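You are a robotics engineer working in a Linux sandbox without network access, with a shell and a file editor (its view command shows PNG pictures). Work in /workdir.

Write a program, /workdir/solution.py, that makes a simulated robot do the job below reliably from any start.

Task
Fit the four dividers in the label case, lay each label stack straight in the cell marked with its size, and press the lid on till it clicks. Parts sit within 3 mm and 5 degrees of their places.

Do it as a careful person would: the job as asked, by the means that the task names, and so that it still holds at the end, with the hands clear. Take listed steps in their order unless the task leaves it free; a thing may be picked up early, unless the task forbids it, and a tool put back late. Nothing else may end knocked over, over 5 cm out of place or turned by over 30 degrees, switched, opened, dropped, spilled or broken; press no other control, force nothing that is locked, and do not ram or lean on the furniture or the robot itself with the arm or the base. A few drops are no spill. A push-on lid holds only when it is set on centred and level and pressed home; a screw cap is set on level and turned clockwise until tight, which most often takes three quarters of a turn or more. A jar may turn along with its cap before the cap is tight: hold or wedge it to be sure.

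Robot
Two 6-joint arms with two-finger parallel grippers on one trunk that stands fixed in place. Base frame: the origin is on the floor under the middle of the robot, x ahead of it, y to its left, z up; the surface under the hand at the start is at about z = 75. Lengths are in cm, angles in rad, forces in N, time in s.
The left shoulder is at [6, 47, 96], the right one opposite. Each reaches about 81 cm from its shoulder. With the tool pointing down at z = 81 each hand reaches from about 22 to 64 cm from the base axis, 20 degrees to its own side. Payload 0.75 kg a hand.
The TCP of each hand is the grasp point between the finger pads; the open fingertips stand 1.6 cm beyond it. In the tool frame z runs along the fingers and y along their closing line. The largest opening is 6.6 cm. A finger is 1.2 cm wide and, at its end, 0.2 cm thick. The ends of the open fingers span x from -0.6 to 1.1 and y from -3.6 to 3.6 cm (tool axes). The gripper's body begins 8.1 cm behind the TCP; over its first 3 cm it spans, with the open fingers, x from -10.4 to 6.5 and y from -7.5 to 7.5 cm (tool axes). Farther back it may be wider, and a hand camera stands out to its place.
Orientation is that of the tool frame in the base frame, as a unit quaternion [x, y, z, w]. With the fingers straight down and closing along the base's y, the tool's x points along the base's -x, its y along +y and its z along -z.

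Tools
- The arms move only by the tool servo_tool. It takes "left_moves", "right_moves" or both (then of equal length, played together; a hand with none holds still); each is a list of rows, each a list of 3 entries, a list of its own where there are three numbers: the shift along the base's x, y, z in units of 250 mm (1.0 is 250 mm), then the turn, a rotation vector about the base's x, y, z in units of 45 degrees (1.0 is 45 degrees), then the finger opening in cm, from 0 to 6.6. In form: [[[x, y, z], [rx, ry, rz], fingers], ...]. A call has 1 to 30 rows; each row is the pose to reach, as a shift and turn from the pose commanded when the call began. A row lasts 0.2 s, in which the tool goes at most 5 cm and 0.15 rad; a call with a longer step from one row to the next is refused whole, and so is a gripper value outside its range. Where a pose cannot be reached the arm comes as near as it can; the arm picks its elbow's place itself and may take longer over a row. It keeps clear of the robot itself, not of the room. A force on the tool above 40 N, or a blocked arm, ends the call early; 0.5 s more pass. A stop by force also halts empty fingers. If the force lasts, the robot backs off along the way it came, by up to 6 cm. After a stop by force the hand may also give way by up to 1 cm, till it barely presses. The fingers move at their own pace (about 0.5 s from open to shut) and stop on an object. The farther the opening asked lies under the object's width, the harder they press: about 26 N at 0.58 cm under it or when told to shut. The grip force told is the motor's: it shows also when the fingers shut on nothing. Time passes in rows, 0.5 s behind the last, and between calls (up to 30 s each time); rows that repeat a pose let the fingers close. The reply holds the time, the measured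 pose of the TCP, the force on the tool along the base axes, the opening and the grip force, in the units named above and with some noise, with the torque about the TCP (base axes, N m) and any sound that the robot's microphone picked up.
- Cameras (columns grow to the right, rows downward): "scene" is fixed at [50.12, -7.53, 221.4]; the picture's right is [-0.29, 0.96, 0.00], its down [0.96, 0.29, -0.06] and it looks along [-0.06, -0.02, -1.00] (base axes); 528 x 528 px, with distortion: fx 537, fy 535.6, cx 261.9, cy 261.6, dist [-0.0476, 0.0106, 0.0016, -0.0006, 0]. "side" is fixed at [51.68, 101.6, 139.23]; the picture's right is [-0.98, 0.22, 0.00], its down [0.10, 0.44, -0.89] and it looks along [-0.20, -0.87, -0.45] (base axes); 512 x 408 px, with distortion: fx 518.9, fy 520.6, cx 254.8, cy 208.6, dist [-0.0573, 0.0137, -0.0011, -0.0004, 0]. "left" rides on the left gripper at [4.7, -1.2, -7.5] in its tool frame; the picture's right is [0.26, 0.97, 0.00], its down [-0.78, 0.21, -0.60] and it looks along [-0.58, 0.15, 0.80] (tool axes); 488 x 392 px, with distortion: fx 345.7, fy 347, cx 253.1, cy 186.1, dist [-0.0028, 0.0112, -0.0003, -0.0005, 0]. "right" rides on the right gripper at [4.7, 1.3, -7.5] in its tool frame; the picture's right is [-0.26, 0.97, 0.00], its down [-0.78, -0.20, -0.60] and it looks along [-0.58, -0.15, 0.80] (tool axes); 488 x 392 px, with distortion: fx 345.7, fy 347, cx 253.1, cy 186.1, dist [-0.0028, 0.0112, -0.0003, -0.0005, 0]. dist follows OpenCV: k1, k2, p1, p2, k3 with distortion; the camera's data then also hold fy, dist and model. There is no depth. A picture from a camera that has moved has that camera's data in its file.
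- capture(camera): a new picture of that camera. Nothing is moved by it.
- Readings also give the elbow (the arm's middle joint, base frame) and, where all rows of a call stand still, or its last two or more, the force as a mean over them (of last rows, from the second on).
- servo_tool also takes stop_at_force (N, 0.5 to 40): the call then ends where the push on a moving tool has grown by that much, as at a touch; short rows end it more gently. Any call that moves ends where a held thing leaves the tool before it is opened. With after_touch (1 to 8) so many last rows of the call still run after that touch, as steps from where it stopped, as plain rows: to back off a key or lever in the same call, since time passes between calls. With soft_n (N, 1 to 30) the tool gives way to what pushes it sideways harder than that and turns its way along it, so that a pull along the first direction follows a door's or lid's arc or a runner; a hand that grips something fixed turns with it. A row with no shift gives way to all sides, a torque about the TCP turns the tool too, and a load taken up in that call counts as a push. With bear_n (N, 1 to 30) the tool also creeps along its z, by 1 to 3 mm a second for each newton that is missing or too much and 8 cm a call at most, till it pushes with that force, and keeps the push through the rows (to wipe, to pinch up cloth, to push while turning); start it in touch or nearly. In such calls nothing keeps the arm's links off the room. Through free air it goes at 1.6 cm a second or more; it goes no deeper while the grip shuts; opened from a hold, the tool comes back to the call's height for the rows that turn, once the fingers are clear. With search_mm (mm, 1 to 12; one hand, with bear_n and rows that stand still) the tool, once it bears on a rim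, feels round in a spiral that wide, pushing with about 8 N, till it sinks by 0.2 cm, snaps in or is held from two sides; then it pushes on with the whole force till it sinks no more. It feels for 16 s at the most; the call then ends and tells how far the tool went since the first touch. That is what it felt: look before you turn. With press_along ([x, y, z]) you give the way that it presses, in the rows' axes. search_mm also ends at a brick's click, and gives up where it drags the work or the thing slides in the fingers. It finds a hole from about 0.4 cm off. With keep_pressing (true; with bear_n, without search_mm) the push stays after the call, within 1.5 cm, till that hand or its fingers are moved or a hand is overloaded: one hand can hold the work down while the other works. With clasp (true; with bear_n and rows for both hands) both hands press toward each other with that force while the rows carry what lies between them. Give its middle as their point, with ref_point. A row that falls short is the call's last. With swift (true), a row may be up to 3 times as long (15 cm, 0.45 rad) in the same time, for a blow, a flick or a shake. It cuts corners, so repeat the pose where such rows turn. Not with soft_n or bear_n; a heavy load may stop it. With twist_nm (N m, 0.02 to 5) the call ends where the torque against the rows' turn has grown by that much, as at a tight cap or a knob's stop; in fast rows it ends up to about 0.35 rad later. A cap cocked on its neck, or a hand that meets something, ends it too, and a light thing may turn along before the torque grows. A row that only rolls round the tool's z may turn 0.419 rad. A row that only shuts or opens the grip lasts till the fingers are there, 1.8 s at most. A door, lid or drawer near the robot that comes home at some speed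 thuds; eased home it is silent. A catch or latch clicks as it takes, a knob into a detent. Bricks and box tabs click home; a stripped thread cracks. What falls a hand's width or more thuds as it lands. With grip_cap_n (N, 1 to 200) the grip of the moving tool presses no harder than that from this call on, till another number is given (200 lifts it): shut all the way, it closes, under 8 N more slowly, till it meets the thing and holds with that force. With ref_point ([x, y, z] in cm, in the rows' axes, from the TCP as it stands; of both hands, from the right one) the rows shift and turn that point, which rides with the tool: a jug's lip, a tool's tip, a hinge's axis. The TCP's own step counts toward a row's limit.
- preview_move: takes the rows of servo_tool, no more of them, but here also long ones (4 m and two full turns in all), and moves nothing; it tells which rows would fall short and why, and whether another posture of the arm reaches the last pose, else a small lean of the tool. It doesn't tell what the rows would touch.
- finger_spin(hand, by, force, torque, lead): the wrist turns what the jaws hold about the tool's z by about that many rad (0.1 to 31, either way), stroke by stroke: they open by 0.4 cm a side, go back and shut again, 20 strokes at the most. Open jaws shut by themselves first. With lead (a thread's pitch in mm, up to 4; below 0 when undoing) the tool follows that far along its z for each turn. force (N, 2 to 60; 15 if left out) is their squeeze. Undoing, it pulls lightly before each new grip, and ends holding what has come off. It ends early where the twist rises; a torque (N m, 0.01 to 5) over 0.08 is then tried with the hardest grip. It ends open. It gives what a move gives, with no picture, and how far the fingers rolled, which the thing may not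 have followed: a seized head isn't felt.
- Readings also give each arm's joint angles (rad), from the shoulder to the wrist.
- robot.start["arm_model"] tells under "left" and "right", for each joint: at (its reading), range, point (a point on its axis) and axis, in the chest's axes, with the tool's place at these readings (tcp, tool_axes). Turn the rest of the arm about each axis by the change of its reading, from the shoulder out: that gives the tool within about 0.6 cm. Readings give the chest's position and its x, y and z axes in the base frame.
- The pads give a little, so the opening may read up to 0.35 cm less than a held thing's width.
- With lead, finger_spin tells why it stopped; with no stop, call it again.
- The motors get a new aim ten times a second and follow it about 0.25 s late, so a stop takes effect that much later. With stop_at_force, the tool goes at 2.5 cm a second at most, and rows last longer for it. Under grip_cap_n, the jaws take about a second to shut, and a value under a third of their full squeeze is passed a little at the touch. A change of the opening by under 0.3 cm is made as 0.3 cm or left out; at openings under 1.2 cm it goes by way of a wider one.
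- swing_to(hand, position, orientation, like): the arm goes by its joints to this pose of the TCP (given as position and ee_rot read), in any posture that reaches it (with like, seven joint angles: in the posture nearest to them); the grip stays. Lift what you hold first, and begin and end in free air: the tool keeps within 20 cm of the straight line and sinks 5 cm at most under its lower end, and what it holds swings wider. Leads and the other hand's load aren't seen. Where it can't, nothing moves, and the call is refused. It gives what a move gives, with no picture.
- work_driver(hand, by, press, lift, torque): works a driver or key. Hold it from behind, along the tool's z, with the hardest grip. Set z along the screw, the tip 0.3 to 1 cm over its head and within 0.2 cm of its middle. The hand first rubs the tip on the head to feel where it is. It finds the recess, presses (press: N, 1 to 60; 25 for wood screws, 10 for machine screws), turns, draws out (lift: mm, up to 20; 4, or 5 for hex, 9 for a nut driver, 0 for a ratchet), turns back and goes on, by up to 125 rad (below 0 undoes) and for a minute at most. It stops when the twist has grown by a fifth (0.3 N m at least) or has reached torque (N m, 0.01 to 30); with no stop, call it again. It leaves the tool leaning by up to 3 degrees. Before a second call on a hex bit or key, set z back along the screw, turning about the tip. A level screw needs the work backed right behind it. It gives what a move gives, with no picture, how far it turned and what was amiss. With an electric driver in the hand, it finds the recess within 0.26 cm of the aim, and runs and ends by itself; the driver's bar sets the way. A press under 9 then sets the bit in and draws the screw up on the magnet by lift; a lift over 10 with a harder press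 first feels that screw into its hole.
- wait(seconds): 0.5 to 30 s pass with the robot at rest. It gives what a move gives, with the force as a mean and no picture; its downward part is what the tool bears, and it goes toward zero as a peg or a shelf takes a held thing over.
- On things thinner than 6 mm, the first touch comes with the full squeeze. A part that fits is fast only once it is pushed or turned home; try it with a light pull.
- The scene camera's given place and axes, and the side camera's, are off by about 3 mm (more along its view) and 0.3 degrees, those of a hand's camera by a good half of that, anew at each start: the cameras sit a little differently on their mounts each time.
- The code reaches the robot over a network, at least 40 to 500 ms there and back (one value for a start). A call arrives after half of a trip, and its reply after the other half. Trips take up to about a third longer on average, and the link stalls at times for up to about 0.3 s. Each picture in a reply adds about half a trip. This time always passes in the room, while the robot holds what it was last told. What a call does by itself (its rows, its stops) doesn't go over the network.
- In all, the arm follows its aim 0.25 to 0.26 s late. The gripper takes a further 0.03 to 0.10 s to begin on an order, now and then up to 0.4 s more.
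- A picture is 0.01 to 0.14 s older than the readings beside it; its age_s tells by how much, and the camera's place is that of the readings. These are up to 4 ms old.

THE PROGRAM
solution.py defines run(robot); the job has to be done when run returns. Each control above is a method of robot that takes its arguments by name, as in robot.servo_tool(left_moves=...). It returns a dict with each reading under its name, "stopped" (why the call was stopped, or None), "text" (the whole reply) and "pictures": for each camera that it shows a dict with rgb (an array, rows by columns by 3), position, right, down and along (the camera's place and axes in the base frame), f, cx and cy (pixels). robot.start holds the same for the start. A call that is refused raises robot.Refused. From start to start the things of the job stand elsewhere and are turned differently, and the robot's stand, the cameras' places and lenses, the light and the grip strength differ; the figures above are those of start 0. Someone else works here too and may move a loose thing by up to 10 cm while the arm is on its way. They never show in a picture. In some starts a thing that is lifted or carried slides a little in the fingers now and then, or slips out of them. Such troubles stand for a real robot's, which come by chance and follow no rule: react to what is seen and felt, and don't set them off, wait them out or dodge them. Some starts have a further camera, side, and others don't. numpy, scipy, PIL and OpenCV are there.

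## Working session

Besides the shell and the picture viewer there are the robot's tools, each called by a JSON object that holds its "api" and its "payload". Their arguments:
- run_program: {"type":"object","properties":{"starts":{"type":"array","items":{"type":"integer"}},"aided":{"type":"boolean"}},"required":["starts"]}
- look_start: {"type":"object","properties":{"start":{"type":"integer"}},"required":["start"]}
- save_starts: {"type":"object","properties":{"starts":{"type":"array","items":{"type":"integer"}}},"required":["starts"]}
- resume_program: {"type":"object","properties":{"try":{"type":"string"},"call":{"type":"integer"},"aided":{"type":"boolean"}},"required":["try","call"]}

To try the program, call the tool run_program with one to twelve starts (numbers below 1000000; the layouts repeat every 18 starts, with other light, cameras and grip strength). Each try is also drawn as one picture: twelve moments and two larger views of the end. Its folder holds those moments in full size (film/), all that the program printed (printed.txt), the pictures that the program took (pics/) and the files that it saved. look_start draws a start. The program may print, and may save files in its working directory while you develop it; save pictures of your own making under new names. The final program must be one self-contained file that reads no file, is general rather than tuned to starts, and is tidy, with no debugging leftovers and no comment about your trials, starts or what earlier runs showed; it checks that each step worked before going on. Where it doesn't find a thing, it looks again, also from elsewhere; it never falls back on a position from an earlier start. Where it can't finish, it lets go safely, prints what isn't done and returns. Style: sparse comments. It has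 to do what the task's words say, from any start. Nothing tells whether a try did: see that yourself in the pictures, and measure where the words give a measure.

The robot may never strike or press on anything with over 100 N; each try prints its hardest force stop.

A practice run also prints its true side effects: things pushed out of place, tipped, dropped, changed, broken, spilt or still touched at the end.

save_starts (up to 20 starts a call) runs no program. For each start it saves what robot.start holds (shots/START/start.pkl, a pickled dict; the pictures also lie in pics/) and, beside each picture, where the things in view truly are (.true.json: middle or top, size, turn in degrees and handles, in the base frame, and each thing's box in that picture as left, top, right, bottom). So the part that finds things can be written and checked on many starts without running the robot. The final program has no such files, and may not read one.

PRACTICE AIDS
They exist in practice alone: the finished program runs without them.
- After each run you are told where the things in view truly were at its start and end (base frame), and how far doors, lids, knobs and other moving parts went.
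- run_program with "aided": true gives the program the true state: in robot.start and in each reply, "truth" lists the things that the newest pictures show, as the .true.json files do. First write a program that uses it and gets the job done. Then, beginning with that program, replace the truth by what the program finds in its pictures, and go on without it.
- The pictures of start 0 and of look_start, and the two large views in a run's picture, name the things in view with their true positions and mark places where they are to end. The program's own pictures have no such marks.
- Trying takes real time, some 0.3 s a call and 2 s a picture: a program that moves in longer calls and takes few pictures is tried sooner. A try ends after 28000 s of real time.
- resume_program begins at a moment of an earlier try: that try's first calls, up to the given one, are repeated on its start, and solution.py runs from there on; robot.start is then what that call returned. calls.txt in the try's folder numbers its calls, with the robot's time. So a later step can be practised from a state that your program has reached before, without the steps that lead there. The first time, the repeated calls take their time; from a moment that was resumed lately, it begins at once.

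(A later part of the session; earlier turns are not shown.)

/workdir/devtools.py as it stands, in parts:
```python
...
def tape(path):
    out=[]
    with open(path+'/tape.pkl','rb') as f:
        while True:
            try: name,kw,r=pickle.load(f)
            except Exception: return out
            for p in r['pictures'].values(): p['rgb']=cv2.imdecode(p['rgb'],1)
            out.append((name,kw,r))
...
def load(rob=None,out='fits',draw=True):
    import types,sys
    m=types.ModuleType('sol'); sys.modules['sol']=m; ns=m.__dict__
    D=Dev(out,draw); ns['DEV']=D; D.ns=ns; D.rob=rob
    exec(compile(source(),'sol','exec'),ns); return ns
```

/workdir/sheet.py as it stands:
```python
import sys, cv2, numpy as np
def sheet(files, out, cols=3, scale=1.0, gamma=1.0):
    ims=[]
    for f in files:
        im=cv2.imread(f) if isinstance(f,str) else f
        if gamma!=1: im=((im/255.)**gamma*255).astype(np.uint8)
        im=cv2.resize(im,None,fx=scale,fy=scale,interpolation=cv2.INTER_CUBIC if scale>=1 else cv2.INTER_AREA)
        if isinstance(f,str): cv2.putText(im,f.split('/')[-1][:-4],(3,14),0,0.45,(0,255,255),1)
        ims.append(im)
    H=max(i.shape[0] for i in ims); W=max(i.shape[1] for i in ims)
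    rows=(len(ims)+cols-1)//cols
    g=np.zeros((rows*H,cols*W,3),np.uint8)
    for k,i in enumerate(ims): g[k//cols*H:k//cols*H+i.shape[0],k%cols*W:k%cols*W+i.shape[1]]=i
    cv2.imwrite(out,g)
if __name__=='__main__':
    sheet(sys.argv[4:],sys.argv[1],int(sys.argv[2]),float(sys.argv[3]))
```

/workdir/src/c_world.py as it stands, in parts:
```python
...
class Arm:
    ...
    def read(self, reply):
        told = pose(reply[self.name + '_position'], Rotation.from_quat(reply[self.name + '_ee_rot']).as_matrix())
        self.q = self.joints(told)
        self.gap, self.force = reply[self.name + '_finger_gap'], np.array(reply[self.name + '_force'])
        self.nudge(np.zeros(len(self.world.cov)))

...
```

View /workdir/viz/a.jpg

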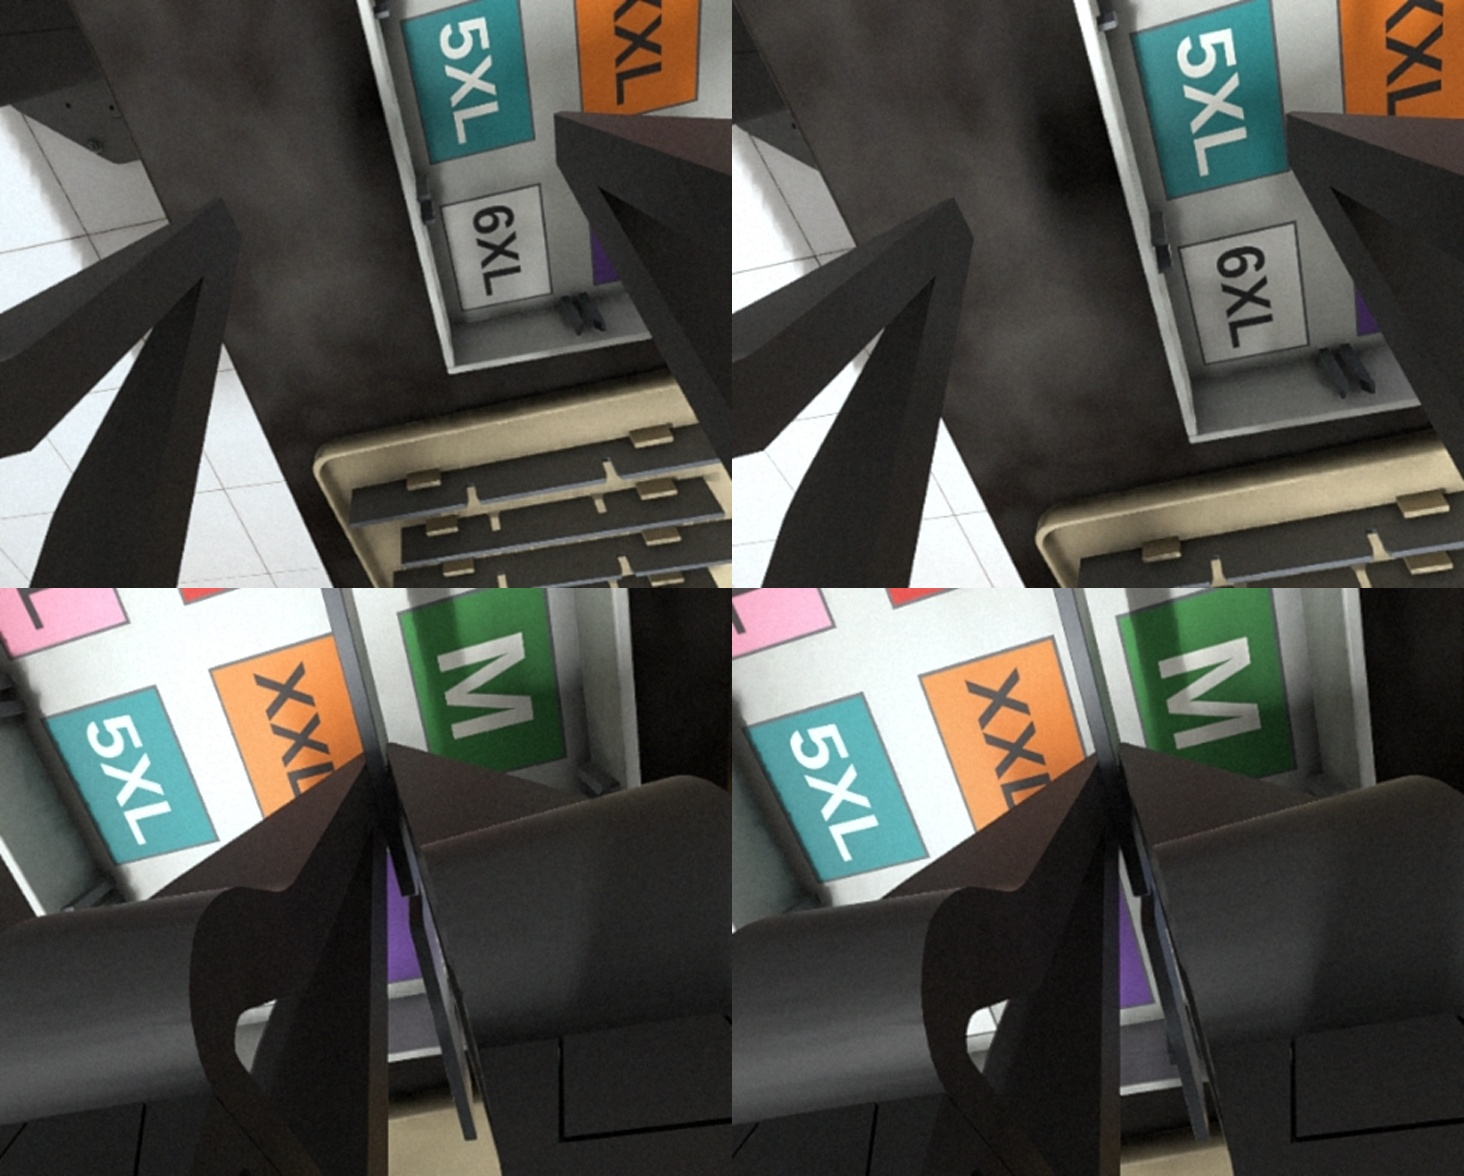

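```bash
cd /workdir && cat > ent.py <<'E'
import sys,re,glob
for f in sorted(glob.glob(sys.argv[1]+'*/log.txt')):
    print('#',f.split('/')[1]); L=open(f).read().splitlines(); n=0
    for i,l in enumerate(L):
        if '== ' in l: name=l.split('== ')[1][:5]; n=0
        if l.startswith('  entry'):
            n+=1
            if n>int(sys.argv[2]): continue
            rel=[x for x in L[:i] if x.startswith('  rel')][-2:]
            res=next((x for x in L[i:] if x.startswith(('stuck','placed')) or 'divider:' in x),'')
            g=lambda s:re.sub(r'\s+',' ',s).replace('rel ','').replace('[ ','[').replace('0.','.')
            print(name,n,g(rel[0])[:70],'|',g(rel[1]),'=>',g(res)[:24] if 'placed' not in res else 'OK')
E
python3 ent.py runs/011_start1 1
```

```text
# 011_start112
long  1  [.31 . 3.51 .05 -3.19 -.1 ] true [.31 .18 3.33] 0 2 |  [.08 .03 1.98 .19 .05 -.31] true [.02 .06 1.93] 0 1 => stuck [-.32 .23 1.65 .55
long  1  [.34 .06 3.47 .04 -3.09 -.08] true [.33 .06 2.93] 0 3 |  [.07 -.05 1.98 -.08 .15 .14] true [.04 -.05 1.93] 0 1 => OK
short 1  [.1 -.17 3.74 -.26 3.49 -.38] true [.15 -.14 3.23] 0 3 |  [-.01 -.05 2.17 -.16 .07 .7 ] true [.04 .06 2.13] 0 0 => stuck [.23 .34 2.04 .71 
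short 1  [-.07 -.2 3.7 -.04 3.38 -.68] true [-.03 -.16 3.23] -1 4 |  [-.07 -.11 1.97 .04 .43 -.39] true [-.04 -.06 1.93] 0 0 => OK
# 011_start131
long  1  [.35 .06 3.51 .17 -2.84 -.25] true [1.8 .05 3.23] -1 3 |  [-.21 -.01 2.33 .12 .03 -.21] true [1.3 .05 2.33] -1 1 => OK
long  1  [.32 .02 3.63 .06 -3.18 .35] true [1.95 -.02 3.33] 0 3 |  [-.1 .24 2.42 -.09 .28 -.39] true [1.54 .18 2.53] 0 0 => stuck [.05 .01 .32 .34 1
long  1  [.03 .04 3.58 -.09 -2.63 .21] true [3.69 -.02 -.07] 0 15 |  [.02 .24 3.16 .61 .38 .06] true [3.68 .28 -.07] 0 11 => long divider: stopped in
long  1  [.05 -.03 3.5 -.13 -2.5 -.19] true [3.74 .04 -.07] 0 14 |  [-.08 .46 3.12 .84 .41 -.22] true [1.37 5.13 -.07] 0 9 => long divider: stopped in
long  1  [.07 .01 3.51 -.07 -2.49 -.05] true [3.84 .05 -.07] 0 15 |  [-.15 .38 3.06 .67 .36 -.02] true [1.37 5.13 -.07] -1 9 => stuck [-.32 .59 3.11 1.0
long  1  [.09 -.1 3.54 .3 -2.62 .16] true [3.89 .01 .13] 0 14 |  [.11 .18 3.03 .91 .6 .68] true [1.32 5.15 -.07] -1 9 => stuck [-.35 .57 3.1 1.11
long  1  [.02 .04 3.51 .25 -2.4 .03] true [3.78 .03 .13] 0 14 |  [.37 .12 2.94 .52 .13 .42] true [3.97 .15 -.07] 0 11 => stuck [-.35 .56 3.01 .95
# 011_start151
long  1  [.49 .07 3.52 .14 -2.67 .28] true [.48 .02 3.03] 0 3 |  [.05 -.04 1.92 -.23 -.47 -.3 ] true [.07 -.05 1.73] 0 1 => OK
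long  1  [.38 .11 3.5 -.23 -2.83 -.08] true [.33 .12 3.03] 0 3 |  [.08 .06 2.08 .12 -.51 .05] true [.03 .04 2.03] 0 0 => stuck [-.16 .38 1.92 .91
short 1  [-.11 -.06 3.73 .04 3.72 -.38] true [.06 -.05 3.23] -1 4 |  [-.1 -. 2.11 -.08 -.18 1. ] true [-.1 -.04 2.13] 1 0 => OK
short 1  [.4 -.01 3.51 -.11 -3.83 -.34] true [.39 -.07 3.03] -1 4 |  [.16 .11 2.5 .07 -.53 .06] true [.2 .04 2.43] 0 0 => stuck [.06 -.03 1.32 .34
short 1  [-.02 .11 3.31 -.24 -2.76 -.06] true [-.25 .05 2.93] -1 3 |  [.03 .07 2.42 -.25 -.25 .26] true [.1 .15 2.43] 0 1 => OK
# 011_start176
long  1  [.14 -.02 3.35 -.06 -2.78 -.22] true [.04 -.15 2.93] 0 2 |  [.25 .28 2.57 .52 .34 -.28] true [.1 .25 2.53] -1 0 => stuck [-.15 .04 1.5 .5 .
long  1  [.27 .27 3.72 .15 -2.99 -.37] true [.06 .25 3.43] 0 2 |  [.18 -.13 1.97 -.17 -.21 .21] true [.05 -.15 1.83] 1 1 => OK
short 1  [.15 -.07 3.83 -.04 3.01 -.37] true [-.45 -.04 3.43] 0 3 |  [.03 -.17 2.08 -.08 -4.39 -1.16] true [-.05 -.24 1.13] -2 6 => stuck [.46 .27 2.05 .75 
short 1  [-.34 -.03 3.14 -.14 3.37 .07] true [-.29 -.02 2.73] 1 3 |  [-.05 -.24 1.95 -.12 -.37 -.29] true [. -.14 1.93] 0 1 => stuck [.32 .42 1.89 1.09
short 1  [-.21 -.14 3.44 -.36 3.07 -.22] true [-.09 -.04 3.13] 0 3 |  [-.05 -.02 1.92 -.1 -.63 .14] true [.02 .06 1.73] 0 2 => stuck [.3 .29 1.92 .62 -
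short 1  [-.3 .07 3.45 -.1 3.9 .39] true [-.24 .07 3.03] 1 4 |  [.07 -.03 1.89 -.36 .04 .04] true [-.04 .06 1.83] 1 2 => stuck [.15 .15 1.9 .35 -
short 1  [.06 -.22 3.83 -.03 2.99 -.47] true [.05 -.15 3.43] -1 3 |  [-.07 -.14 1.94 -.31 .4 .38] true [-.05 -.14 1.83] 0 0 => stuck [.14 .21 1.81 .51 
# 011_start196
long  1  [.23 .31 3.74 .01 -2.68 -.39] true [.3 .36 2.43] 0 6 |  [.02 -.04 1.18 -.08 1.24 -.23] true [.11 -.04 1.23] 0 4 => stuck [.02 -.02 .46 .61 
long  1  [-.11 -.27 3.39 -.01 -2.78 .5 ] true [-1.36 -.13 3.43] 2 3 |  [.01 .01 1.86 -.19 -.51 -.18] true [-1.15 .17 1.63] 1 6 => stuck [.75 .16 1.15 1.46
long  1  [.63 -.11 5.4 .02 1.68 -.63] true [1.35 .03 3.03] 0 6 |  [.62 -.16 .88 .38 -2.39 1.12] true [.45 .04 -.07] -1 9 => stuck [.16 -.06 .97 1.12
long  1  [.38 .04 3.59 -.18 -2.91 .07] true [.36 .04 3.03] 0 3 |  [.08 -.18 1.9 -.04 -.32 -.03] true [.05 -.05 2.03] 0 0 => stuck [-.01 .08 1.09 .62
# 011_start199
long  1  [.37 .07 3.46 .28 -3.1 -.63] true [.14 -.05 3.33] 0 2 |  [-.08 .08 2.2 -.07 -.16 -.13] true [-.16 -.05 2.23] 0 1 => stuck [-.08 .18 1.49 .56
long  1  [1.28 -1.25 3.32 -.25 -2.93 .47] true [-3.88 -1.38 4.73] 0 4 |  [.26 -.32 3.2 .72 .34 -.06] true [-4.66 -.47 5.43] -1 1 => stuck [.32 -.22 2.11 .37
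long  1  [.38 .11 3.46 .06 -3.07 -.41] true [.16 .05 3.13] 0 2 |  [.2 .05 2.13 -.3 -.15 .14] true [.1 -.05 2.13] 1 1 => OK
short 1  [.09 -.02 3.76 .01 3.4 -.37] true [.25 -.05 3.33] -1 3 |  [-.07 .01 2.03 .14 .1 .42] true [. .05 2.03] 1 0 => stuck [.05 .27 1.52 .47 
short 1  [-.21 -.15 3.39 -.54 3.38 -.15] true [-.2 -.05 3.03] 0 3 |  [-.03 -.08 1.83 -.49 .51 -.13] true [-.1 .05 1.83] 0 0 => stuck [.02 .18 1.47 .54 
short 1  [-.05 -.02 3.53 .11 3.15 -.1 ] true [. .05 3.13] 0 3 |  [-.04 -.05 1.84 -.01 .13 .26] true [. -.05 1.83] 0 1 => stuck [.12 .33 2.02 .8 -
short 1  [.12 -.06 3.83 .33 3.36 -.01] true [.25 .05 3.43] 0 3 |  [-.06 -.05 1.96 -.2 .05 .41] true [-.1 -.05 1.93] 1 0 => stuck [.12 .03 1.63 . -.
short 1  [-.26 -.04 3.38 .01 3.26 .02] true [-.2 .15 3.03] 1 3 |  [-.06 -.1 1.72 -.65 -.1 -.13] true [-.1 .05 1.73] 1 1 => stuck [-.03 .07 1.52 .1 
```

```bash
cd /workdir && for s in 112 176; do grep -v "fit" runs/011_start$s/log.txt | grep -B7 -A0 "^stuck" | head -32 | cut -c1-125; done
```

```text
  t63 c37 r n3 [ 53.8 -13.8  80. ] err [ 0.6 -0.1 -0.3] [ 0.2 -0.3 -0.1] F [-7. -5.  1.] g 0.21  
  t64 c38 r n2 [ 53.7 -13.8  79.5] err [-0.3  1.2 -1.5] [ 0.1 -0.2 -0.1] F [ 8.  4. -3.] g 0.21  
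  rel [ 0.08  0.03  1.98  0.19  0.05 -0.31] true [0.02 0.06 1.93] 0 1
  t66 c41 r n1 [ 53.6 -13.9  79.5] err [-1.  -0.7 -1.7] [ 0.2  0.1 -0.3] F [-2. -2. -1.] g 0.21  
  t67 c42 r n1 [ 53.8 -13.8  79.8] err [0.6 0.8 1.2] [ 0.2 -0.2  0. ] F [-6. -5.  1.] g 0.21  
  entry [-0.09  0.06  2.31  0.23  0.23  0.03]
  t68 c43 r n4 [ 54.  -13.6  79.1] err [2.3 2.8 6.4] [ 0.9 -0.6  0. ] F [1. 0. 6.] g 0.21  
stuck [-0.32  0.23  1.65  0.55  0.9   0.04]
--
  t75 c51 r n2 [ 53.7 -13.8  79.2] err [-0.1 -1.4 -2.6] [-0.7  0.6 -0.1] F [ 9.  5. -2.] g 0.21  
  rel [ 0.01  0.03  1.92 -0.23 -0.94 -0.32] true [0.02 0.06 1.73] 0 1
  t76 c54 r n1 [ 53.6 -14.   79.1] err [-1.2 -1.  -3.3] [-0.4  0.4 -0.2] F [ 9.  6. -2.] g 0.21  
  t76 c55 r n1 [ 53.7 -14.   79.3] err [ 0.2 -0.9 -1.9] [-0.2  0.2 -0.2] F [ 8.  5. -2.] g 0.21  
  t77 c56 r n1 [ 53.7 -13.9  79.4] err [ 0.2 -0.7 -1. ] [-0.2  0.  -0.2] F [ 8.  5. -3.] g 0.21  
  entry [ 0.08  0.03  2.07  0.01 -0.2  -0.21]
  t78 c57 r n3 [ 53.6 -13.9  78.7] err [-0.3 -0.1  4.5] [ 0.3 -0.2  0.1] F [1. 1. 1.] g 0.21  
stuck [ 0.   -0.03  1.45  0.2   0.31  0.13]
--
  t159 c130 r n2 [50.4 -9.5 80.1] err [-0.5 -0.6  0.3] [ 0.1 -0.   0.1] F [-1. -2.  1.] g 0.21  
  t160 c131 r n2 [50.8 -9.5 80.2] err [-0.1 -0.7  1.2] [ 0.1 -0.3 -0. ] F [-6. -7.  2.] g 0.21  
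  t161 c132 r n3 [50.8 -9.4 79.7] err [1.2 0.4 0.3] [-0.   0.1  0.3] F [ 8.  7. -2.] g 0.21  
  rel [-0.01 -0.05  2.17 -0.16  0.07  0.7 ] true [0.04 0.06 2.13] 0 0
  t162 c135 r n1 [50.8 -9.3 79.7] err [ 0.5  0.1 -0. ] [ 0.2 -0.2 -0.1] F [ 0.  1. -0.] g 0.21  
  entry [ 0.06  0.02  2.18  0.16 -0.18 -0.08]
  t163 c136 r n3 [51.  -9.  79.5] err [ 2.1  2.9 10.3] [ 0.6 -1.1  0.3] F [0. 0. 6.] g 0.21  
stuck [ 0.23  0.34  2.04  0.71 -1.01  0.3 ]
  t65 c38 r n3 [ 51.5 -11.6  80.3] err [ 3.  -0.2  3.3] [ 0.1 -0.5 -0.1] F [7. 4. 0.] g 0.21  
  rel [ 0.25  0.28  2.57  0.52  0.34 -0.28] true [0.1  0.25 2.53] -1 0
  t66 c41 r n1 [ 51.5 -11.5  80.1] err [ 1.9 -0.3  2.9] [ 0.  -0.1 -0.1] F [-6. -4.  1.] g 0.21  
  t67 c42 r n1 [ 51.4 -11.5  79.9] err [ 1.4 -0.2  0.2] [ 0.2 -0.4 -0.2] F [ 0. -0.  3.] g 0.21  
  t68 c43 r n1 [ 51.3 -11.4  79.9] err [-0.4  0.5  0.6] [-0.   0.2 -0. ] F [-5. -4.  1.] g 0.21  
  entry [-0.05 -0.04  2.24 -0.18 -0.03 -0.02]
  t69 c44 r n3 [ 51.3 -11.3  79.2] err [0.2 1.3 4.9] [ 0.5 -0.5  0.2] F [-0. -0.  5.] g 0.23  
stuck [-0.15  0.04  1.5   0.5   0.48  0.16]
--
  rel [ 0.03 -0.17  2.08 -0.08 -4.39 -1.16] true [-0.05 -0.24  1.13] -2 6
  t160 c126 r n1 [47.4 -6.9 79.6] err [-5.   1.6 -0.3] [-0.2  0.5  0.7] F [-5. -5.  8.] g 0.21  
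  t161 c127 r n1 [47.6 -6.7 79.6] err [-3.2  2.9 -0.2] [-0.2  0.4  0.4] F [-7. -6.  9.] g 0.21  
  t162 c128 r n1 [47.6 -6.8 79.6] err [-2.8  2.8 -0.3] [0.2 0.  0. ] F [5. 7. 3.] g 0.21  
  t163 c129 r n1 [47.7 -7.  79.6] err [-2.3  0.7 -0.1] [-0.1  0.3  0.2] F [-5. -4.  1.] g 0.21  
  entry [-0.23  0.08  2.17 -0.04  0.27  0.22]
  t164 c130 r n3 [48.3 -6.8 79.5] err [ 4.2  2.5 10.5] [ 0.8 -1.   0.1] F [-2. -2. 21.] g 0.21  
stuck [ 0.46  0.27  2.05  0.75 -1.02  0.07]
--
  rel [-0.05 -0.09  1.98 -0.34 -0.06  0.34] true [-0.1  -0.14  1.93] 1 0
  t176 c142 r n1 [48.3 -6.6 80.1] err [0.6 2.2 2.9] [ 0.3 -0.2  0. ] F [-2. -0. -2.] g 0.21  
  t176 c143 r n1 [48.2 -6.8 79.7] err [ 0.1 -0.6 -1.8] [ 0.2 -0.2 -0.2] F [ 2.  4. -2.] g 0.21  
  t177 c144 r n1 [48.3 -6.9 79.8] err [ 1.  -0.9 -0.3] [-0.3  0.3  0.4] F [-4. -4.  1.] g 0.21  
  t178 c145 r n1 [48.3 -6.9 79.6] err [ 0.9 -1.2 -1.9] [-0.   0.1 -0.3] F [ 6.  6. -0.] g 0.21  
  entry [ 0.08 -0.12  1.99 -0.04  0.06 -0.3 ]
  t179 c146 r n3 [48.4 -6.8 79.6] err [1.8 0.2 9.5] [ 0.4 -0.8 -0.6] F [-3. -4. 12.] g 0.21  
stuck [ 0.21  0.02  1.95  0.3  -0.87 -0.6 ]
--
  t186 c155 r n2 [48.5 -6.6 80.5] err [-0.3  0.7  2.8] [ 0.2 -0.1 -0. ] F [-2. -2.  2.] g 0.21  
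  t187 c156 r n3 [48.3 -6.8 79.8] err [-0.5 -1.3 -0.7] [ 0.1  0.2 -0.3] F [ 7.  6. -2.] g 0.21  
  rel [-0.03 -0.15  2.08 -0.07  0.03 -0.17] true [-0.04 -0.04  2.03] 0 1
  t190 c159 r n1 [48.3 -6.6 80. ] err [ 0.4 -1.   1.4] [ 0.2 -0.3 -0. ] F [-4. -6.  0.] g 0.21  
  t190 c160 r n1 [48.3 -6.5 80. ] err [-0.1  0.1  1.4] [0.  0.  0.1] F [-4. -6.  1.] g 0.21  
```

```bash
cd /workdir && export OMP_NUM_THREADS=1; cat > hist.py <<'E'
import sys,pickle,numpy as np
def light(path):
    out=[]
    with open(path+'/tape.pkl','rb') as f:
        while True:
            try: n,k,r=pickle.load(f)
            except Exception: return out
            r['pictures']=list(r.get('pictures',{})); out.append((n,k,r))
def things(r):
    t=r.get('truth'); return (t.get('things') if isinstance(t,dict) else t) or []
if __name__=='__main__':
    t=light(sys.argv[1]); a,b=int(sys.argv[2]),int(sys.argv[3]); key=sys.argv[4]; last=None
    for i,(n,k,r) in enumerate(t[:b]):
        if i<a or not r['pictures']: continue
        s=' | '.join(f"{x['name'][:5]} {x['centre'][0]} {x['centre'][1]} {x['centre'][2]} y{x['yaw']:.0f} t{x['tilt']}" for x in things(r) if any(w in x['name'] for w in key.split(',')))
        if s!=last: print(i,r['pictures'],s)
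        last=s
E
python3 hist.py runs/011_start131 0 70 "label case,long"; grep -v "fit.*fing" runs/011_start131/log.txt | sed -n 22,70p | cut -c1-125
```

```text
0 ['scene', 'right', 'left', 'side'] label 50.5 -6.0 76.5 y-90 t0 | long  51.2 -20.6 76.4 y-1 t0 | long  51.1 -27.6 76.4 y-1 t0
13 ['right'] label 44.2 -4.9 76.5 y-90 t0 | long  51.2 -20.6 76.4 y-1 t0 | long  51.1 -27.6 76.4 y-1 t0
33 ['right'] label 44.2 -4.9 76.5 y-90 t0 | long  45.6 -6.3 82.0 y-90 t3 | long  51.1 -27.7 76.4 y-1 t0
34 ['left'] label 44.2 -4.9 76.5 y-90 t0 | long  45.5 -6.3 82.0 y-90 t3 | long  51.1 -27.7 76.4 y-1 t0
36 ['right'] label 44.2 -4.9 76.5 y-90 t0 | long  46.8 -6.7 80.1 y-91 t3 | long  51.1 -27.7 76.4 y-1 t0
42 ['right'] label 44.2 -4.9 76.5 y-90 t0 | long  46.8 -6.2 78.9 y-91 t1 | long  51.1 -27.7 76.4 y-1 t0
50 ['right'] label 44.4 -4.8 76.5 y-90 t0 | long  47.0 -6.2 77.8 y-91 t9 | long  51.1 -27.7 76.4 y-1 t0
55 ['right'] label 44.5 -4.8 76.5 y-90 t0 | long  47.1 -6.2 77.8 y-91 t9 | long  51.1 -27.7 76.4 y-1 t0
69 ['right'] label 43.9 -4.9 76.5 y-91 t0 | long  46.5 -6.3 77.8 y-92 t9 | long  51.1 -27.7 76.4 y-1 t0
  fit6 r case n400 share 1.00 rms 0.20 sur 3 
  fit8 l case n638 share 0.93 rms 0.26 sur 1 
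c8 == long divider 0
draw 5.5
  t32 c10 r n11 [43.9 -6.4 84.8] err [-0.4 -1.1 -1.9] [-1.6 -0.1  0.7] F [-0. -1.  2.] g 6.6  
  t32 c10 l n44 [34.  34.  92.8] err [-0.4 -3.1 12.5] [ 1.1  1.4 -1.3] F [ 4. -2.  0.] g 6.6  
  fit10 r case n196 share 0.99 rms 0.28 sur 1 
  t34 c12 r n3 [44.  -6.4 81.7] err [-0.4 -1.4  2.1] [ 0.  -0.2 -0.2] F [1. 0. 2.] g 6.6  
  fit12 r case n189 share 0.20 rms 0.58 sur 12 FAIL
  fit13 r case n193 share 0.86 rms 0.16 sur 5 
  pick true-est [-6.3  -0.31]
  t36 c14 r n2 [42.5 -5.3 80.3] err [-3.2 -1.1 -2.5] [-0.3  0.6 -0.1] F [-3. -4.  1.] g 1.41  
  t37 c15 r n1 [43.  -5.1 80.5] err [ 1.1  0.9 -0.9] [ 0.3 -0.2 -0.2] F [-2. -0. -1.] g 1.41  
  t38 c16 r n2 [43.  -5.3 79.1] err [ 1.4 -0.7  0.9] [ 0.2 -0.3 -0.1] F [0. 0. 2.] g 1.41  
  t38 c17 r n1 [42.9 -5.3 79. ] err [ 0.6 -0.5  0.6] [ 0.  -0.3 -0.1] F [-4. -4.  2.] g 1.41  
  t40 c18 r n1 [42.8 -5.2 79.1] err [0. 0. 0.] [0. 0. 0.] F [-2. -2.  1.] g 0.0  
long divider: it is not between the fingers
  (trouble at call 18 )
c18 == long divider 1
  t41 c19 r n1 [42.8 -5.2 79.1] err [0. 0. 0.] [0. 0. 0.] F [-2. -2.  1.] g 0.4  
  t43 c20 r n5 [42.8 -5.  83. ] err [-0.2  1.5 -1. ] [0.1 0.1 0.3] F [ 2.  1. -3.] g 0.4  
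  t46 c21 l n9 [12.2 22.4 99.8] err [1.8 1.5 0.3] [-0.  -0.3  0. ] F [ 0. -1. -2.] g 6.6  
  t46 c21 r n14 [ 12.5 -22.  101.1] err [ 5.5  2.7 13.3] [ 0.9 -1.2  0.3] F [-0.  2. -0.] g 0.4  
case 0.85 [44.25 -4.5 ] 0.0
rack 0.81 [ 50.75 -36.  ] -1.5
  t52 c23 r n22 [ 51.3 -20.8  82.6] err [-4.5 -2.4 -9.6] [-1.   1.5 -0.2] F [0. 0. 2.] g 6.58  
  t52 c23 l n9 [33.7 35.3 91.1] err [-3.2 -0.5 -4. ] [-0.1  1.  -0. ] F [0. 0. 1.] g 6.6  
  fit14 r long +3 n332 share 0.66 rms 0.33 sur 4 
  t54 c25 r n3 [ 51.6 -20.2  79.9] err [-1.3  0.8 -1.4] [ 0.2  0.3 -0.2] F [1. 0. 1.] g 6.58  
  fit15 r long  n100 share 0.35 rms 0.71 sur 1 FAIL
  fit16 r long  n100 share 0.34 rms 0.70 sur 0 FAIL
  pick true-est [ 0.04 -0.29]
  t55 c27 r n1 [ 51.5 -20.2  79.2] err [-2.2  1.  -0.2] [0.  0.3 0.3] F [0. 0. 1.] g 4.99  
  t56 c28 r n2 [ 51.7 -20.4  77.5] err [-0.3 -1.3 -0.6] [-0.1 -0.1 -0. ] F [-0.  0.  2.] g 3.01  
  t57 c29 r n1 [ 51.8 -20.4  77.5] err [-0.1 -0.8 -1.1] [ 0.  -0.1 -0.3] F [-6. -4. -0.] g 2.19  
  t58 c30 r n1 [ 51.7 -20.4  77.5] err [0. 0. 0.] [0. 0. 0.] F [-5. -2.  0.] g 0.21  
  t60 c31 r n4 [ 51.8 -20.3  80.2] err [ 0.7  0.9 -2.2] [0.2 0.1 0.2] F [ 1.  2. -4.] g 0.21  
  t66 c32 r n19 [46.8 -5.1 83. ] err [ 0.1 -0.3 -0.9] [-2.7  0.7  0.2] F [1. 0. 2.] g 0.21  
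  t66 c32 l n26 [35.1  9.2 90.1] err [ 1.4  2.4 -5.1] [ 1.2  1.9 -0.9] F [-3.  4.  0.] g 6.6  
  fit17 r case n166 share 1.00 rms 0.19 sur 5 
  fit19 l case n552 share 0.95 rms 0.26 sur 0 
  fit20 l long  n93 share 0.40 rms 0.47 sur 1 FAIL
  fit21 l long  n70 share 0.37 rms 0.60 sur 6 FAIL
  rel [-0.06 -1.23  5.42 -0.77 -2.66  0.04] true [ 1.4  -1.25  5.13] 0 3
  t68 c35 r n3 [48.  -5.4 81.1] err [ 0.9 -0.8  0.2] [ 0.  -0.1 -0.3] F [-5. -4.  1.] g 0.21  
  fit22 r case n128 share 1.00 rms 0.19 sur 1 
  fit23 l case n522 share 0.96 rms 0.27 sur 0 
  fit24 l long  n145 share 0.35 rms 0.63 sur 15 FAIL
  fit25 l long  n146 share 0.35 rms 0.61 sur 8 FAIL
```

```bash
cd /workdir && python3 sheet.py viz/a.jpg 3 0.55 runs/011_start131/fits/{013,014,015,020,024,017}.jpg; python3 hist.py runs/011_start196 0 110 "label case,long"
```

```text
0 ['scene', 'right', 'left', 'side'] label 53.3 -11.3 76.5 y-91 t0 | long  52.7 -26.2 76.4 y0 t0 | long  52.7 -33.2 76.4 y0 t0
21 ['right'] label 49.7 -11.4 76.5 y-92 t0 | long  52.7 -26.2 76.4 y0 t0 | long  52.7 -33.2 76.4 y0 t0
32 ['right'] label 49.7 -11.4 76.5 y-92 t0 | long  52.3 -11.4 81.9 y-92 t3 | long  52.7 -33.3 76.4 y0 t0
35 ['right'] label 49.7 -11.4 76.5 y-92 t0 | long  52.6 -11.8 79.8 y-92 t6 | long  52.7 -33.3 76.4 y0 t0
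41 ['right'] label 49.8 -11.4 76.5 y-92 t0 | long  52.3 -11.6 78.3 y-92 t4 | long  52.7 -33.3 76.4 y0 t0
48 ['right'] label 50.1 -11.3 76.5 y-92 t0 | long  52.7 -11.4 77.7 y-92 t8 | long  52.7 -33.3 76.4 y0 t0
52 ['right'] label 50.2 -11.3 76.5 y-93 t0 | long  52.8 -11.4 81.0 y-92 t12 | long  52.7 -33.3 76.4 y0 t0
59 ['right'] label 50.2 -11.2 76.5 y-93 t0 | long  52.7 -11.3 79.3 y-93 t9 | long  52.7 -33.3 76.4 y0 t0
63 ['right'] label 50.2 -11.2 76.5 y-93 t0 | long  52.8 -11.3 77.7 y-93 t8 | long  52.7 -33.3 76.4 y0 t0
67 ['right'] label 50.2 -11.2 76.5 y-93 t0 | long  52.8 -11.0 81.1 y-93 t8 | long  52.7 -33.3 76.4 y0 t0
68 ['left'] label 50.2 -11.2 76.5 y-93 t0 | long  52.8 -10.9 81.1 y-93 t8 | long  52.7 -33.3 76.4 y0 t0
74 ['right'] label 50.3 -10.8 76.5 y-92 t0 | long  52.7 -11.0 79.0 y-93 t5 | long  52.7 -33.3 76.4 y0 t0
80 ['right'] label 50.4 -10.3 76.5 y-92 t0 | long  53.1 -10.4 77.8 y-93 t5 | long  52.7 -33.3 76.4 y0 t0
84 ['right'] label 50.3 -10.7 76.5 y-90 t0 | long  53.0 -10.4 79.8 y-90 t1 | long  52.7 -33.3 76.4 y0 t0
92 ['right'] label 50.3 -10.7 76.5 y-90 t0 | long  53.1 -10.6 78.8 y-88 t2 | long  52.7 -33.3 76.4 y0 t0
93 ['left'] label 50.3 -10.7 76.5 y-90 t0 | long  53.0 -10.6 78.8 y-88 t2 | long  52.7 -33.3 76.4 y0 t0
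100 ['right'] label 50.7 -10.5 76.5 y-89 t0 | long  53.2 -10.4 77.7 y-88 t8 | long  52.7 -33.3 76.4 y0 t0
101 ['left'] label 50.7 -10.5 76.5 y-89 t0 | long  53.2 -10.3 77.7 y-88 t8 | long  52.7 -33.3 76.4 y0 t0
105 ['scene'] label 50.7 -10.5 76.5 y-89 t0 | long  12.4 -21.5 100.3 y-90 t2 | long  52.7 -33.3 76.4 y0 t0
107 ['right'] label 50.7 -10.5 76.5 y-89 t0 | long  52.0 -10.0 81.2 y-89 t6 | long  52.7 -33.3 76.4 y0 t0
```

View /workdir/viz/a.jpg

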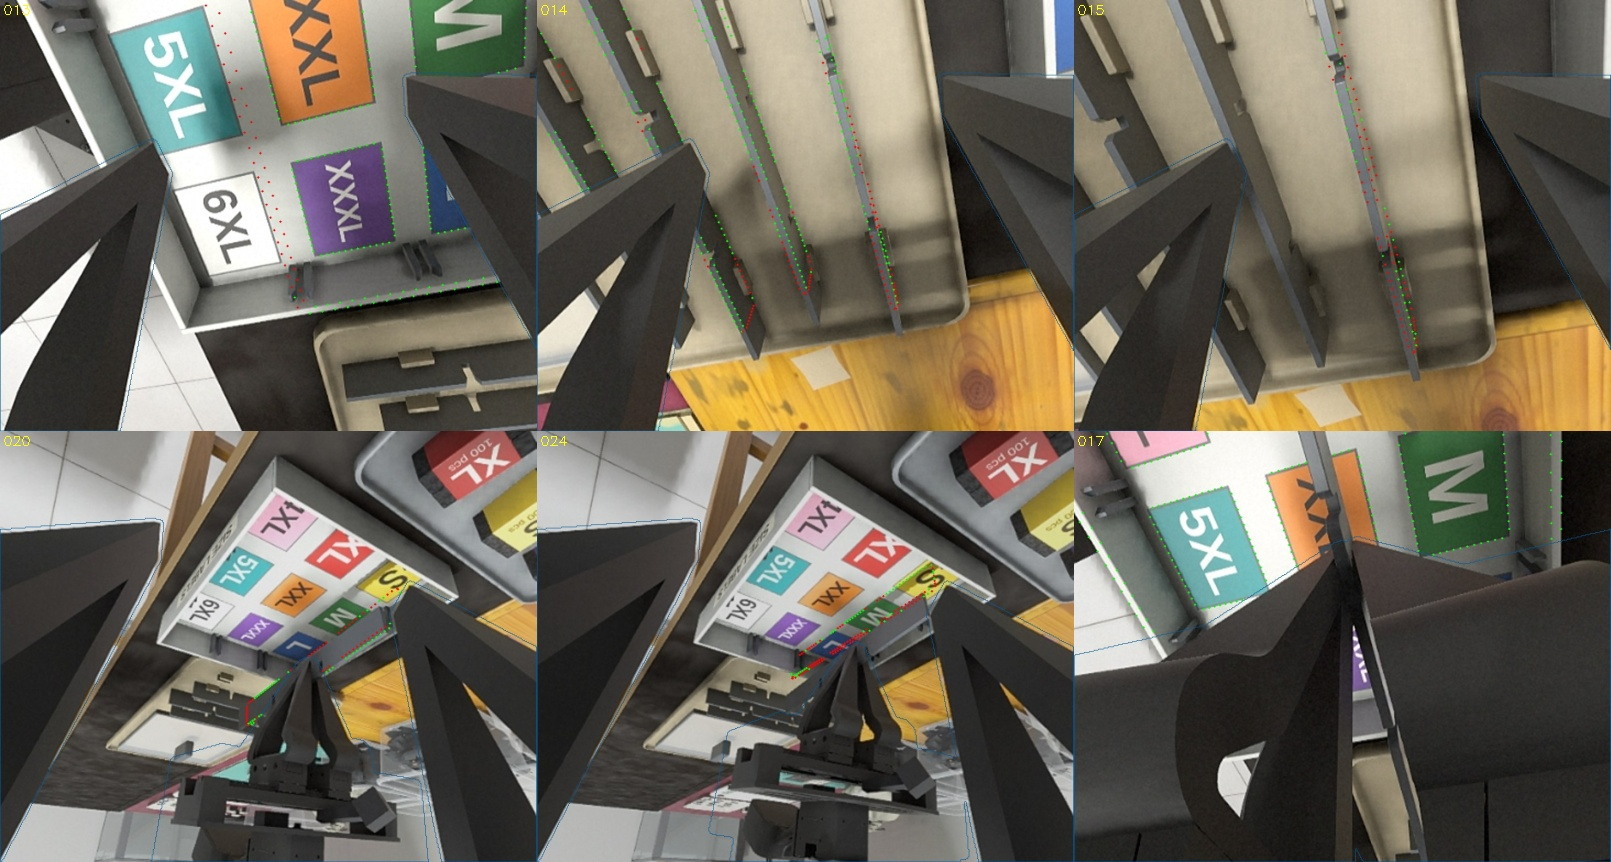

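```bash
cd /workdir && export OMP_NUM_THREADS=1; cat > slip.py <<'E'
import sys,glob,numpy as np,hist
from scipy.spatial.transform import Rotation as R
np.set_printoptions(precision=1,suppress=True)
for d in sorted(glob.glob(sys.argv[1]+'*')):
    t=hist.light(d); out=[]; ev=[]; prev={}; pw=None; n=0; tilts=[]
    for i,(nm,k,r) in enumerate(t):
        for h in('left','right'):
            if h+'_finger_gap' in r and not(2.2<r[h+'_finger_gap']<2.8 and r[h+'_grip_force']>5): prev.pop(h,None)
        if not r['pictures']: continue
        T=hist.things(r)
        for h in('left','right'):
            if 2.2<r[h+'_finger_gap']<2.8 and r[h+'_grip_force']>5:
                p=np.array(r[h+'_position']); S=[x for x in T if x['name']=='label stack']
                if not S: continue
                x=min(S,key=lambda x:np.linalg.norm(x['centre']-p)); Rm=R.from_quat(r[h+'_ee_rot']).as_matrix(); v=x['centre']-p
                if np.linalg.norm(v)>4: continue
                tilts.append(x['tilt'])
                if h in prev:
                    n+=1
                    if np.abs(v-prev[h][0]).max()>.25 or abs(x['tilt']-prev[h][1])>2: out.append(f"c{i} {v-prev[h][0]} t{prev[h][1]}>{x['tilt']}")
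                prev[h]=(v,x['tilt'])
    print(d[-8:],n,'tilts',np.bincount(tilts) if tilts else '',*out)
E
python3 slip.py runs/011; grep -h "  rel" runs/011_start{219,242,282,323,262,112,151}/log.txt | awk 'NR%1==0' | python3 -c "
import sys,re,numpy as np
A=[]
for l in sys.stdin:
    v=[float(x) for x in re.findall(r'-?\d+\.?\d*',l)]
    if len(v)==11 and abs(v[2]-5.5)<1.2 : A.append(v)
A=np.array(A); print(len(A)); print(np.round(np.percentile(np.abs(A[:,:2]-A[:,6:8]),[50,90,99],axis=0),2))"
```

```text
89
[[0.03 0.04]
 [0.1  0.09]
 [0.18 0.14]]Traceback (most recent call last):
  File "/workdir/slip.py", line 12, in <module>
    if 2.2<r[h+'_finger_gap']<2.8 and r[h+'_grip_force']>5:
           ~^^^^^^^^^^^^^^^^^
KeyError: 'left_finger_gap'
```

```bash
cd /workdir && export OMP_NUM_THREADS=1; sed -i "s/        if not r\['pictures'\]: continue/        if 'left_finger_gap' in r: last=r\n        if not r['pictures']: continue\n        r=dict(last,**r)/" slip.py; python3 slip.py runs/011
```

```text
start112 10 tilts [ 9 17]
start131 0 tilts 
start151 10 tilts [ 6 18  3] c302 [ 0.  -0.  -0.3] t0>2
start176 0 tilts 
start196 0 tilts 
start199 0 tilts 
start219 9 tilts [ 3 16  0  1  1] c353 [ 0.1 -0.3 -0. ] t1>4
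start242 9 tilts [ 4 14  2]
start262 10 tilts [ 5 17  0  1] c326 [-0.1 -0.  -0.4] t1>3
start282 11 tilts [ 8 13  4]
start301 0 tilts 
start323 9 tilts [ 6 12  2]
```

```bash
cd /workdir && for s in 323 242 262; do grep -A22 "== lid 0" runs/011_start$s/log.txt | grep -E "fit|lid" | cut -c1-90 | tail -5; done; for s in 112 151 262 282; do grep -B9 "askew" runs/011_start$s/log.txt | grep -E "down|placed|fit|askew" | cut -c1-100; done; grep -B22 "not between" runs/011_start262/log.txt | head -24 | cut -c1-120
```

```text
  fit163 r lid n98 share 0.87 rms 0.36 sur 5 
  fit164 l case n114 share 0.98 rms 0.16 sur 0 
  fit165 l lid n161 share 0.64 rms 0.38 sur 2 
  fit166 l case n79 share 0.84 rms 0.20 sur 1 
  fit167 l lid n151 share 0.78 rms 0.44 sur 1 
  fit167 l case n122 share 0.95 rms 0.26 sur 0 
  fit168 l lid n165 share 0.80 rms 0.44 sur 2 
  fit169 l case n80 share 0.82 rms 0.26 sur 0 
  fit170 l lid n146 share 0.79 rms 0.46 sur 0 
lid: the case is not where it was
  fit186 l case n121 share 0.96 rms 0.18 sur 0 
  fit187 l lid n168 share 0.76 rms 0.44 sur 2 
  fit188 l case n83 share 0.90 rms 0.33 sur 1 
  fit189 l lid n153 share 0.81 rms 0.47 sur 2 
lid: the case is not where it was
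  down [ 0.07  0.03  0.56  0.19 -0.28 -0.14] 0.45
  fit125 r case n325 share 0.86 rms 0.22 sur 0 
  fit126 r S n46 share 0.89 rms 0.53 sur 8 
placed [-0.34  0.04  0.    0.   -0.01 -0.69] true [-0.42  0.05 -0.07] -1 0
S: it lies askew
  down [ 0.05 -0.06  0.47 -0.29 -0.06 -0.24] 0.44
  fit174 r case n333 share 0.87 rms 0.22 sur 5 
  fit175 r S n46 share 1.00 rms 0.38 sur 5 
placed [-0.3  -0.08  0.    0.   -0.   -0.74] true [-0.4  -0.1  -0.07] -1 0
S: it lies askew
  down [ 0.13  0.16 -0.03  0.31  0.02 -0.11] -0.1
  fit167 r case n240 share 0.81 rms 0.23 sur 1 
  fit168 r XXL n46 share 0.81 rms 0.23 sur 0 
placed [ 0.18  0.17  0.   -0.    0.   -0.24] true [ 0.2   0.2  -0.07] -1 0
XXL: it lies askew
  down [ 0.01 -0.05  0.14 -0.34 -0.01 -0.08] 0.2
  fit96 r case n397 share 0.89 rms 0.22 sur 6 
  fit97 r S n46 share 0.94 rms 0.43 sur 3 
placed [-0.21 -0.18  0.    0.   -0.   -0.58] true [-0.2  -0.28 -0.07] -1 0
S: it lies askew
  down [ 0.07  0.03  0.07  0.19 -0.12 -0.1 ] -0.1
  fit104 r case n413 share 0.89 rms 0.26 sur 0 
  fit105 r S n46 share 1.00 rms 0.39 sur 11 
placed [-0.43 -0.04  0.   -0.   -0.01  0.08] true [-0.5   0.   -0.07] 1 0
S: it lies askew
  t543 c364 r n4 [ 46.4 -16.5  81.3] err [-0.   0.3 -1.5] [ 0.1 -0.  -0.1] F [ 0.  0. -3.] g 3.06  
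  t544 c365 r n1 [ 46.4 -16.5  84.1] err [ 0.1  0.2 -2. ] [-0.1  0.   0.1] F [ 1.  1. -4.] g 6.59  
  fit167 r case n240 share 0.81 rms 0.23 sur 1 
  fit168 r XXL n46 share 0.81 rms 0.23 sur 0 
placed [ 0.18  0.17  0.   -0.    0.   -0.24] true [ 0.2   0.2  -0.07] -1 0
XXL: it lies askew
  (trouble at call 366 )
c366 == XXL 1
  t549 c367 l n8 [12.4 22.4 99.9] err [4.4 0.7 2. ] [-0.2 -0.5 -0.2] F [ 1. -3.  0.] g 4.05  
  t549 c367 r n15 [ 12.5 -22.  100.9] err [ 5.2  3.4 11.5] [ 0.5 -1.1 -0. ] F [1. 3. 0.] g 6.59  
case 0.46 [ 60.25 -40.75] -15.0
  t554 c369 r n20 [ 59.8 -41.3  83.8] err [-5.4 -0.6 -9.9] [ 0.2  1.6 -0.1] F [-3.  0.  1.] g 6.59  
  t554 c369 l n10 [33.6 -0.8 90.3] err [ -3.9   0.8 -12. ] [1.2 1.1 0.1] F [-2.  4.  1.] g 4.05  
  fit169 r XXL n46 share 0.13 rms 0.74 sur 13 FAIL
  fit170 r XXL n46 share 0.52 rms 0.56 sur 22 
  t557 c371 r n3 [ 59.  -42.5  81.2] err [ 1.6  2.8 -0.5] [ 0.3 -0.2 -0.1] F [0. 0. 2.] g 6.59  
  fit171 r XXL n46 share 0.50 rms 0.39 sur 5 FAIL
  fit172 r XXL n46 share 0.50 rms 0.26 sur 1 FAIL
  pick true-est [-7.56 20.04]
  t558 c373 r n1 [ 58.8 -42.7  80.3] err [ 0.1  0.3 -0.2] [ 0.2 -0.   0.4] F [-1. -1.  2.] g 5.02  
  t560 c374 r n2 [ 58.9 -42.9  78.9] err [ 0.6 -1.5  1.5] [-0.3 -0.2  0. ] F [1. 1. 1.] g 3.26  
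  t562 c375 r n1 [ 58.7 -42.9  78.6] err [0. 0. 0.] [0. 0. 0.] F [-1. -0.  0.] g 0.0  
XXL: it is not between the fingers
  (trouble at call 375 )
```

```bash
cd /workdir && export OMP_NUM_THREADS=1; cat > pert.py <<'E'
import sys,glob,numpy as np,hist
np.set_printoptions(precision=1,suppress=True)
for d in sorted(glob.glob(sys.argv[1]+'*')):
    t=hist.light(d); prev=None; held=False; last=t[0][2]
    for i,(nm,k,r) in enumerate(t):
        if 'left_finger_gap' in r:
            last=r; held|=any(r[h+'_grip_force']>5 for h in('left','right'))
        T=hist.things(r)
        if not r['pictures'] or not T: continue
        if prev and len(T)==len(prev[1]):
            for a,b in zip(prev[1],T):
                v=np.array(b['centre'])-a['centre']
                if a['name']==b['name'] and np.linalg.norm(v[:2])>1.5 and abs(v[2])<.6 and a['centre'][2]<77.2 and (not held or np.linalg.norm(v)>2.5) and min(np.linalg.norm(np.array(x[h+'_position'])-a['centre']) for x in(prev[2],) for h in('left','right'))>3.5:
                    print(d[-8:],prev[0],i,f"t{prev[2]['time']:.0f}-{last['time']:.0f}",a['name'],a['centre'],v,b['yaw']-a['yaw'],'held'*held,'hands',*[np.array(x[h+'_position'])-a['centre'] for x in(prev[2],last) for h in('left','right') if np.linalg.norm(np.array(last[h+'_position'])-a['centre'])<20])
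        prev=(i,T,last); held=any(last[h+'_grip_force']>5 for h in('left','right'))
E
python3 pert.py runs/011 | cut -c1-190 | grep -v "divider" | head -30
```

```text
start131 11 13 t32-34 label case [50.5, -6.0, 76.5] [-6.3  1.1  0. ] 0.0  hands [-7.4 -1.7  8.1] [-7.5 -1.6  4.6]
start176 13 21 t33-43 label case [52.0, -10.1, 76.5] [-3.4 -0.2  0. ] -1.0 held hands [-7.7 -0.7  5.2] [-11.1  -0.6  10.3]
start176 391 399 t478-489 label case [50.0, -7.6, 76.5] [-4.3 -0.2  0. ] 0.0 held hands [-7.8 -0.6  4.9] [-12.1  -0.6  10.3]
start196 13 21 t36-47 label case [53.3, -11.3, 76.5] [-3.6 -0.1  0. ] -1.0 held hands [-7.5 -0.6  5.3] [-11.2  -0.2  10.4]
start196 279 289 t365-380 label case [51.9, -9.5, 76.5] [-3.1  0.   0. ] 0.0 held hands [-7.5 -1.1  5.3] [-10.7  -0.3  10.7]
start196 325 333 t425-435 label case [48.9, -9.4, 76.5] [ 0.2 -2.9  0. ] 0.0 held hands [-2.2 -0.4  3.5] [-2.3 -3.4  2.3]
start196 340 348 t443-454 case lid [53.2, -51.9, 77.0] [ 0.  -3.1  0. ] 0.0 held hands
start196 349 356 t454-466 case lid [53.2, -55.0, 77.0] [ 0.5 -4.5  0. ] 0.0 held hands
start242 225 227 t288-292 label stack [44.7, 10.5, 76.5] [-5.5  3.2  0. ] -17.0  hands [-10.2 -38.2  15.8] [-0.7 -1.4  6.7]
start301 253 259 t477-491 case lid [38.4, -47.1, 77.0] [5.9 3.9 0. ] 21.0 held hands
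```

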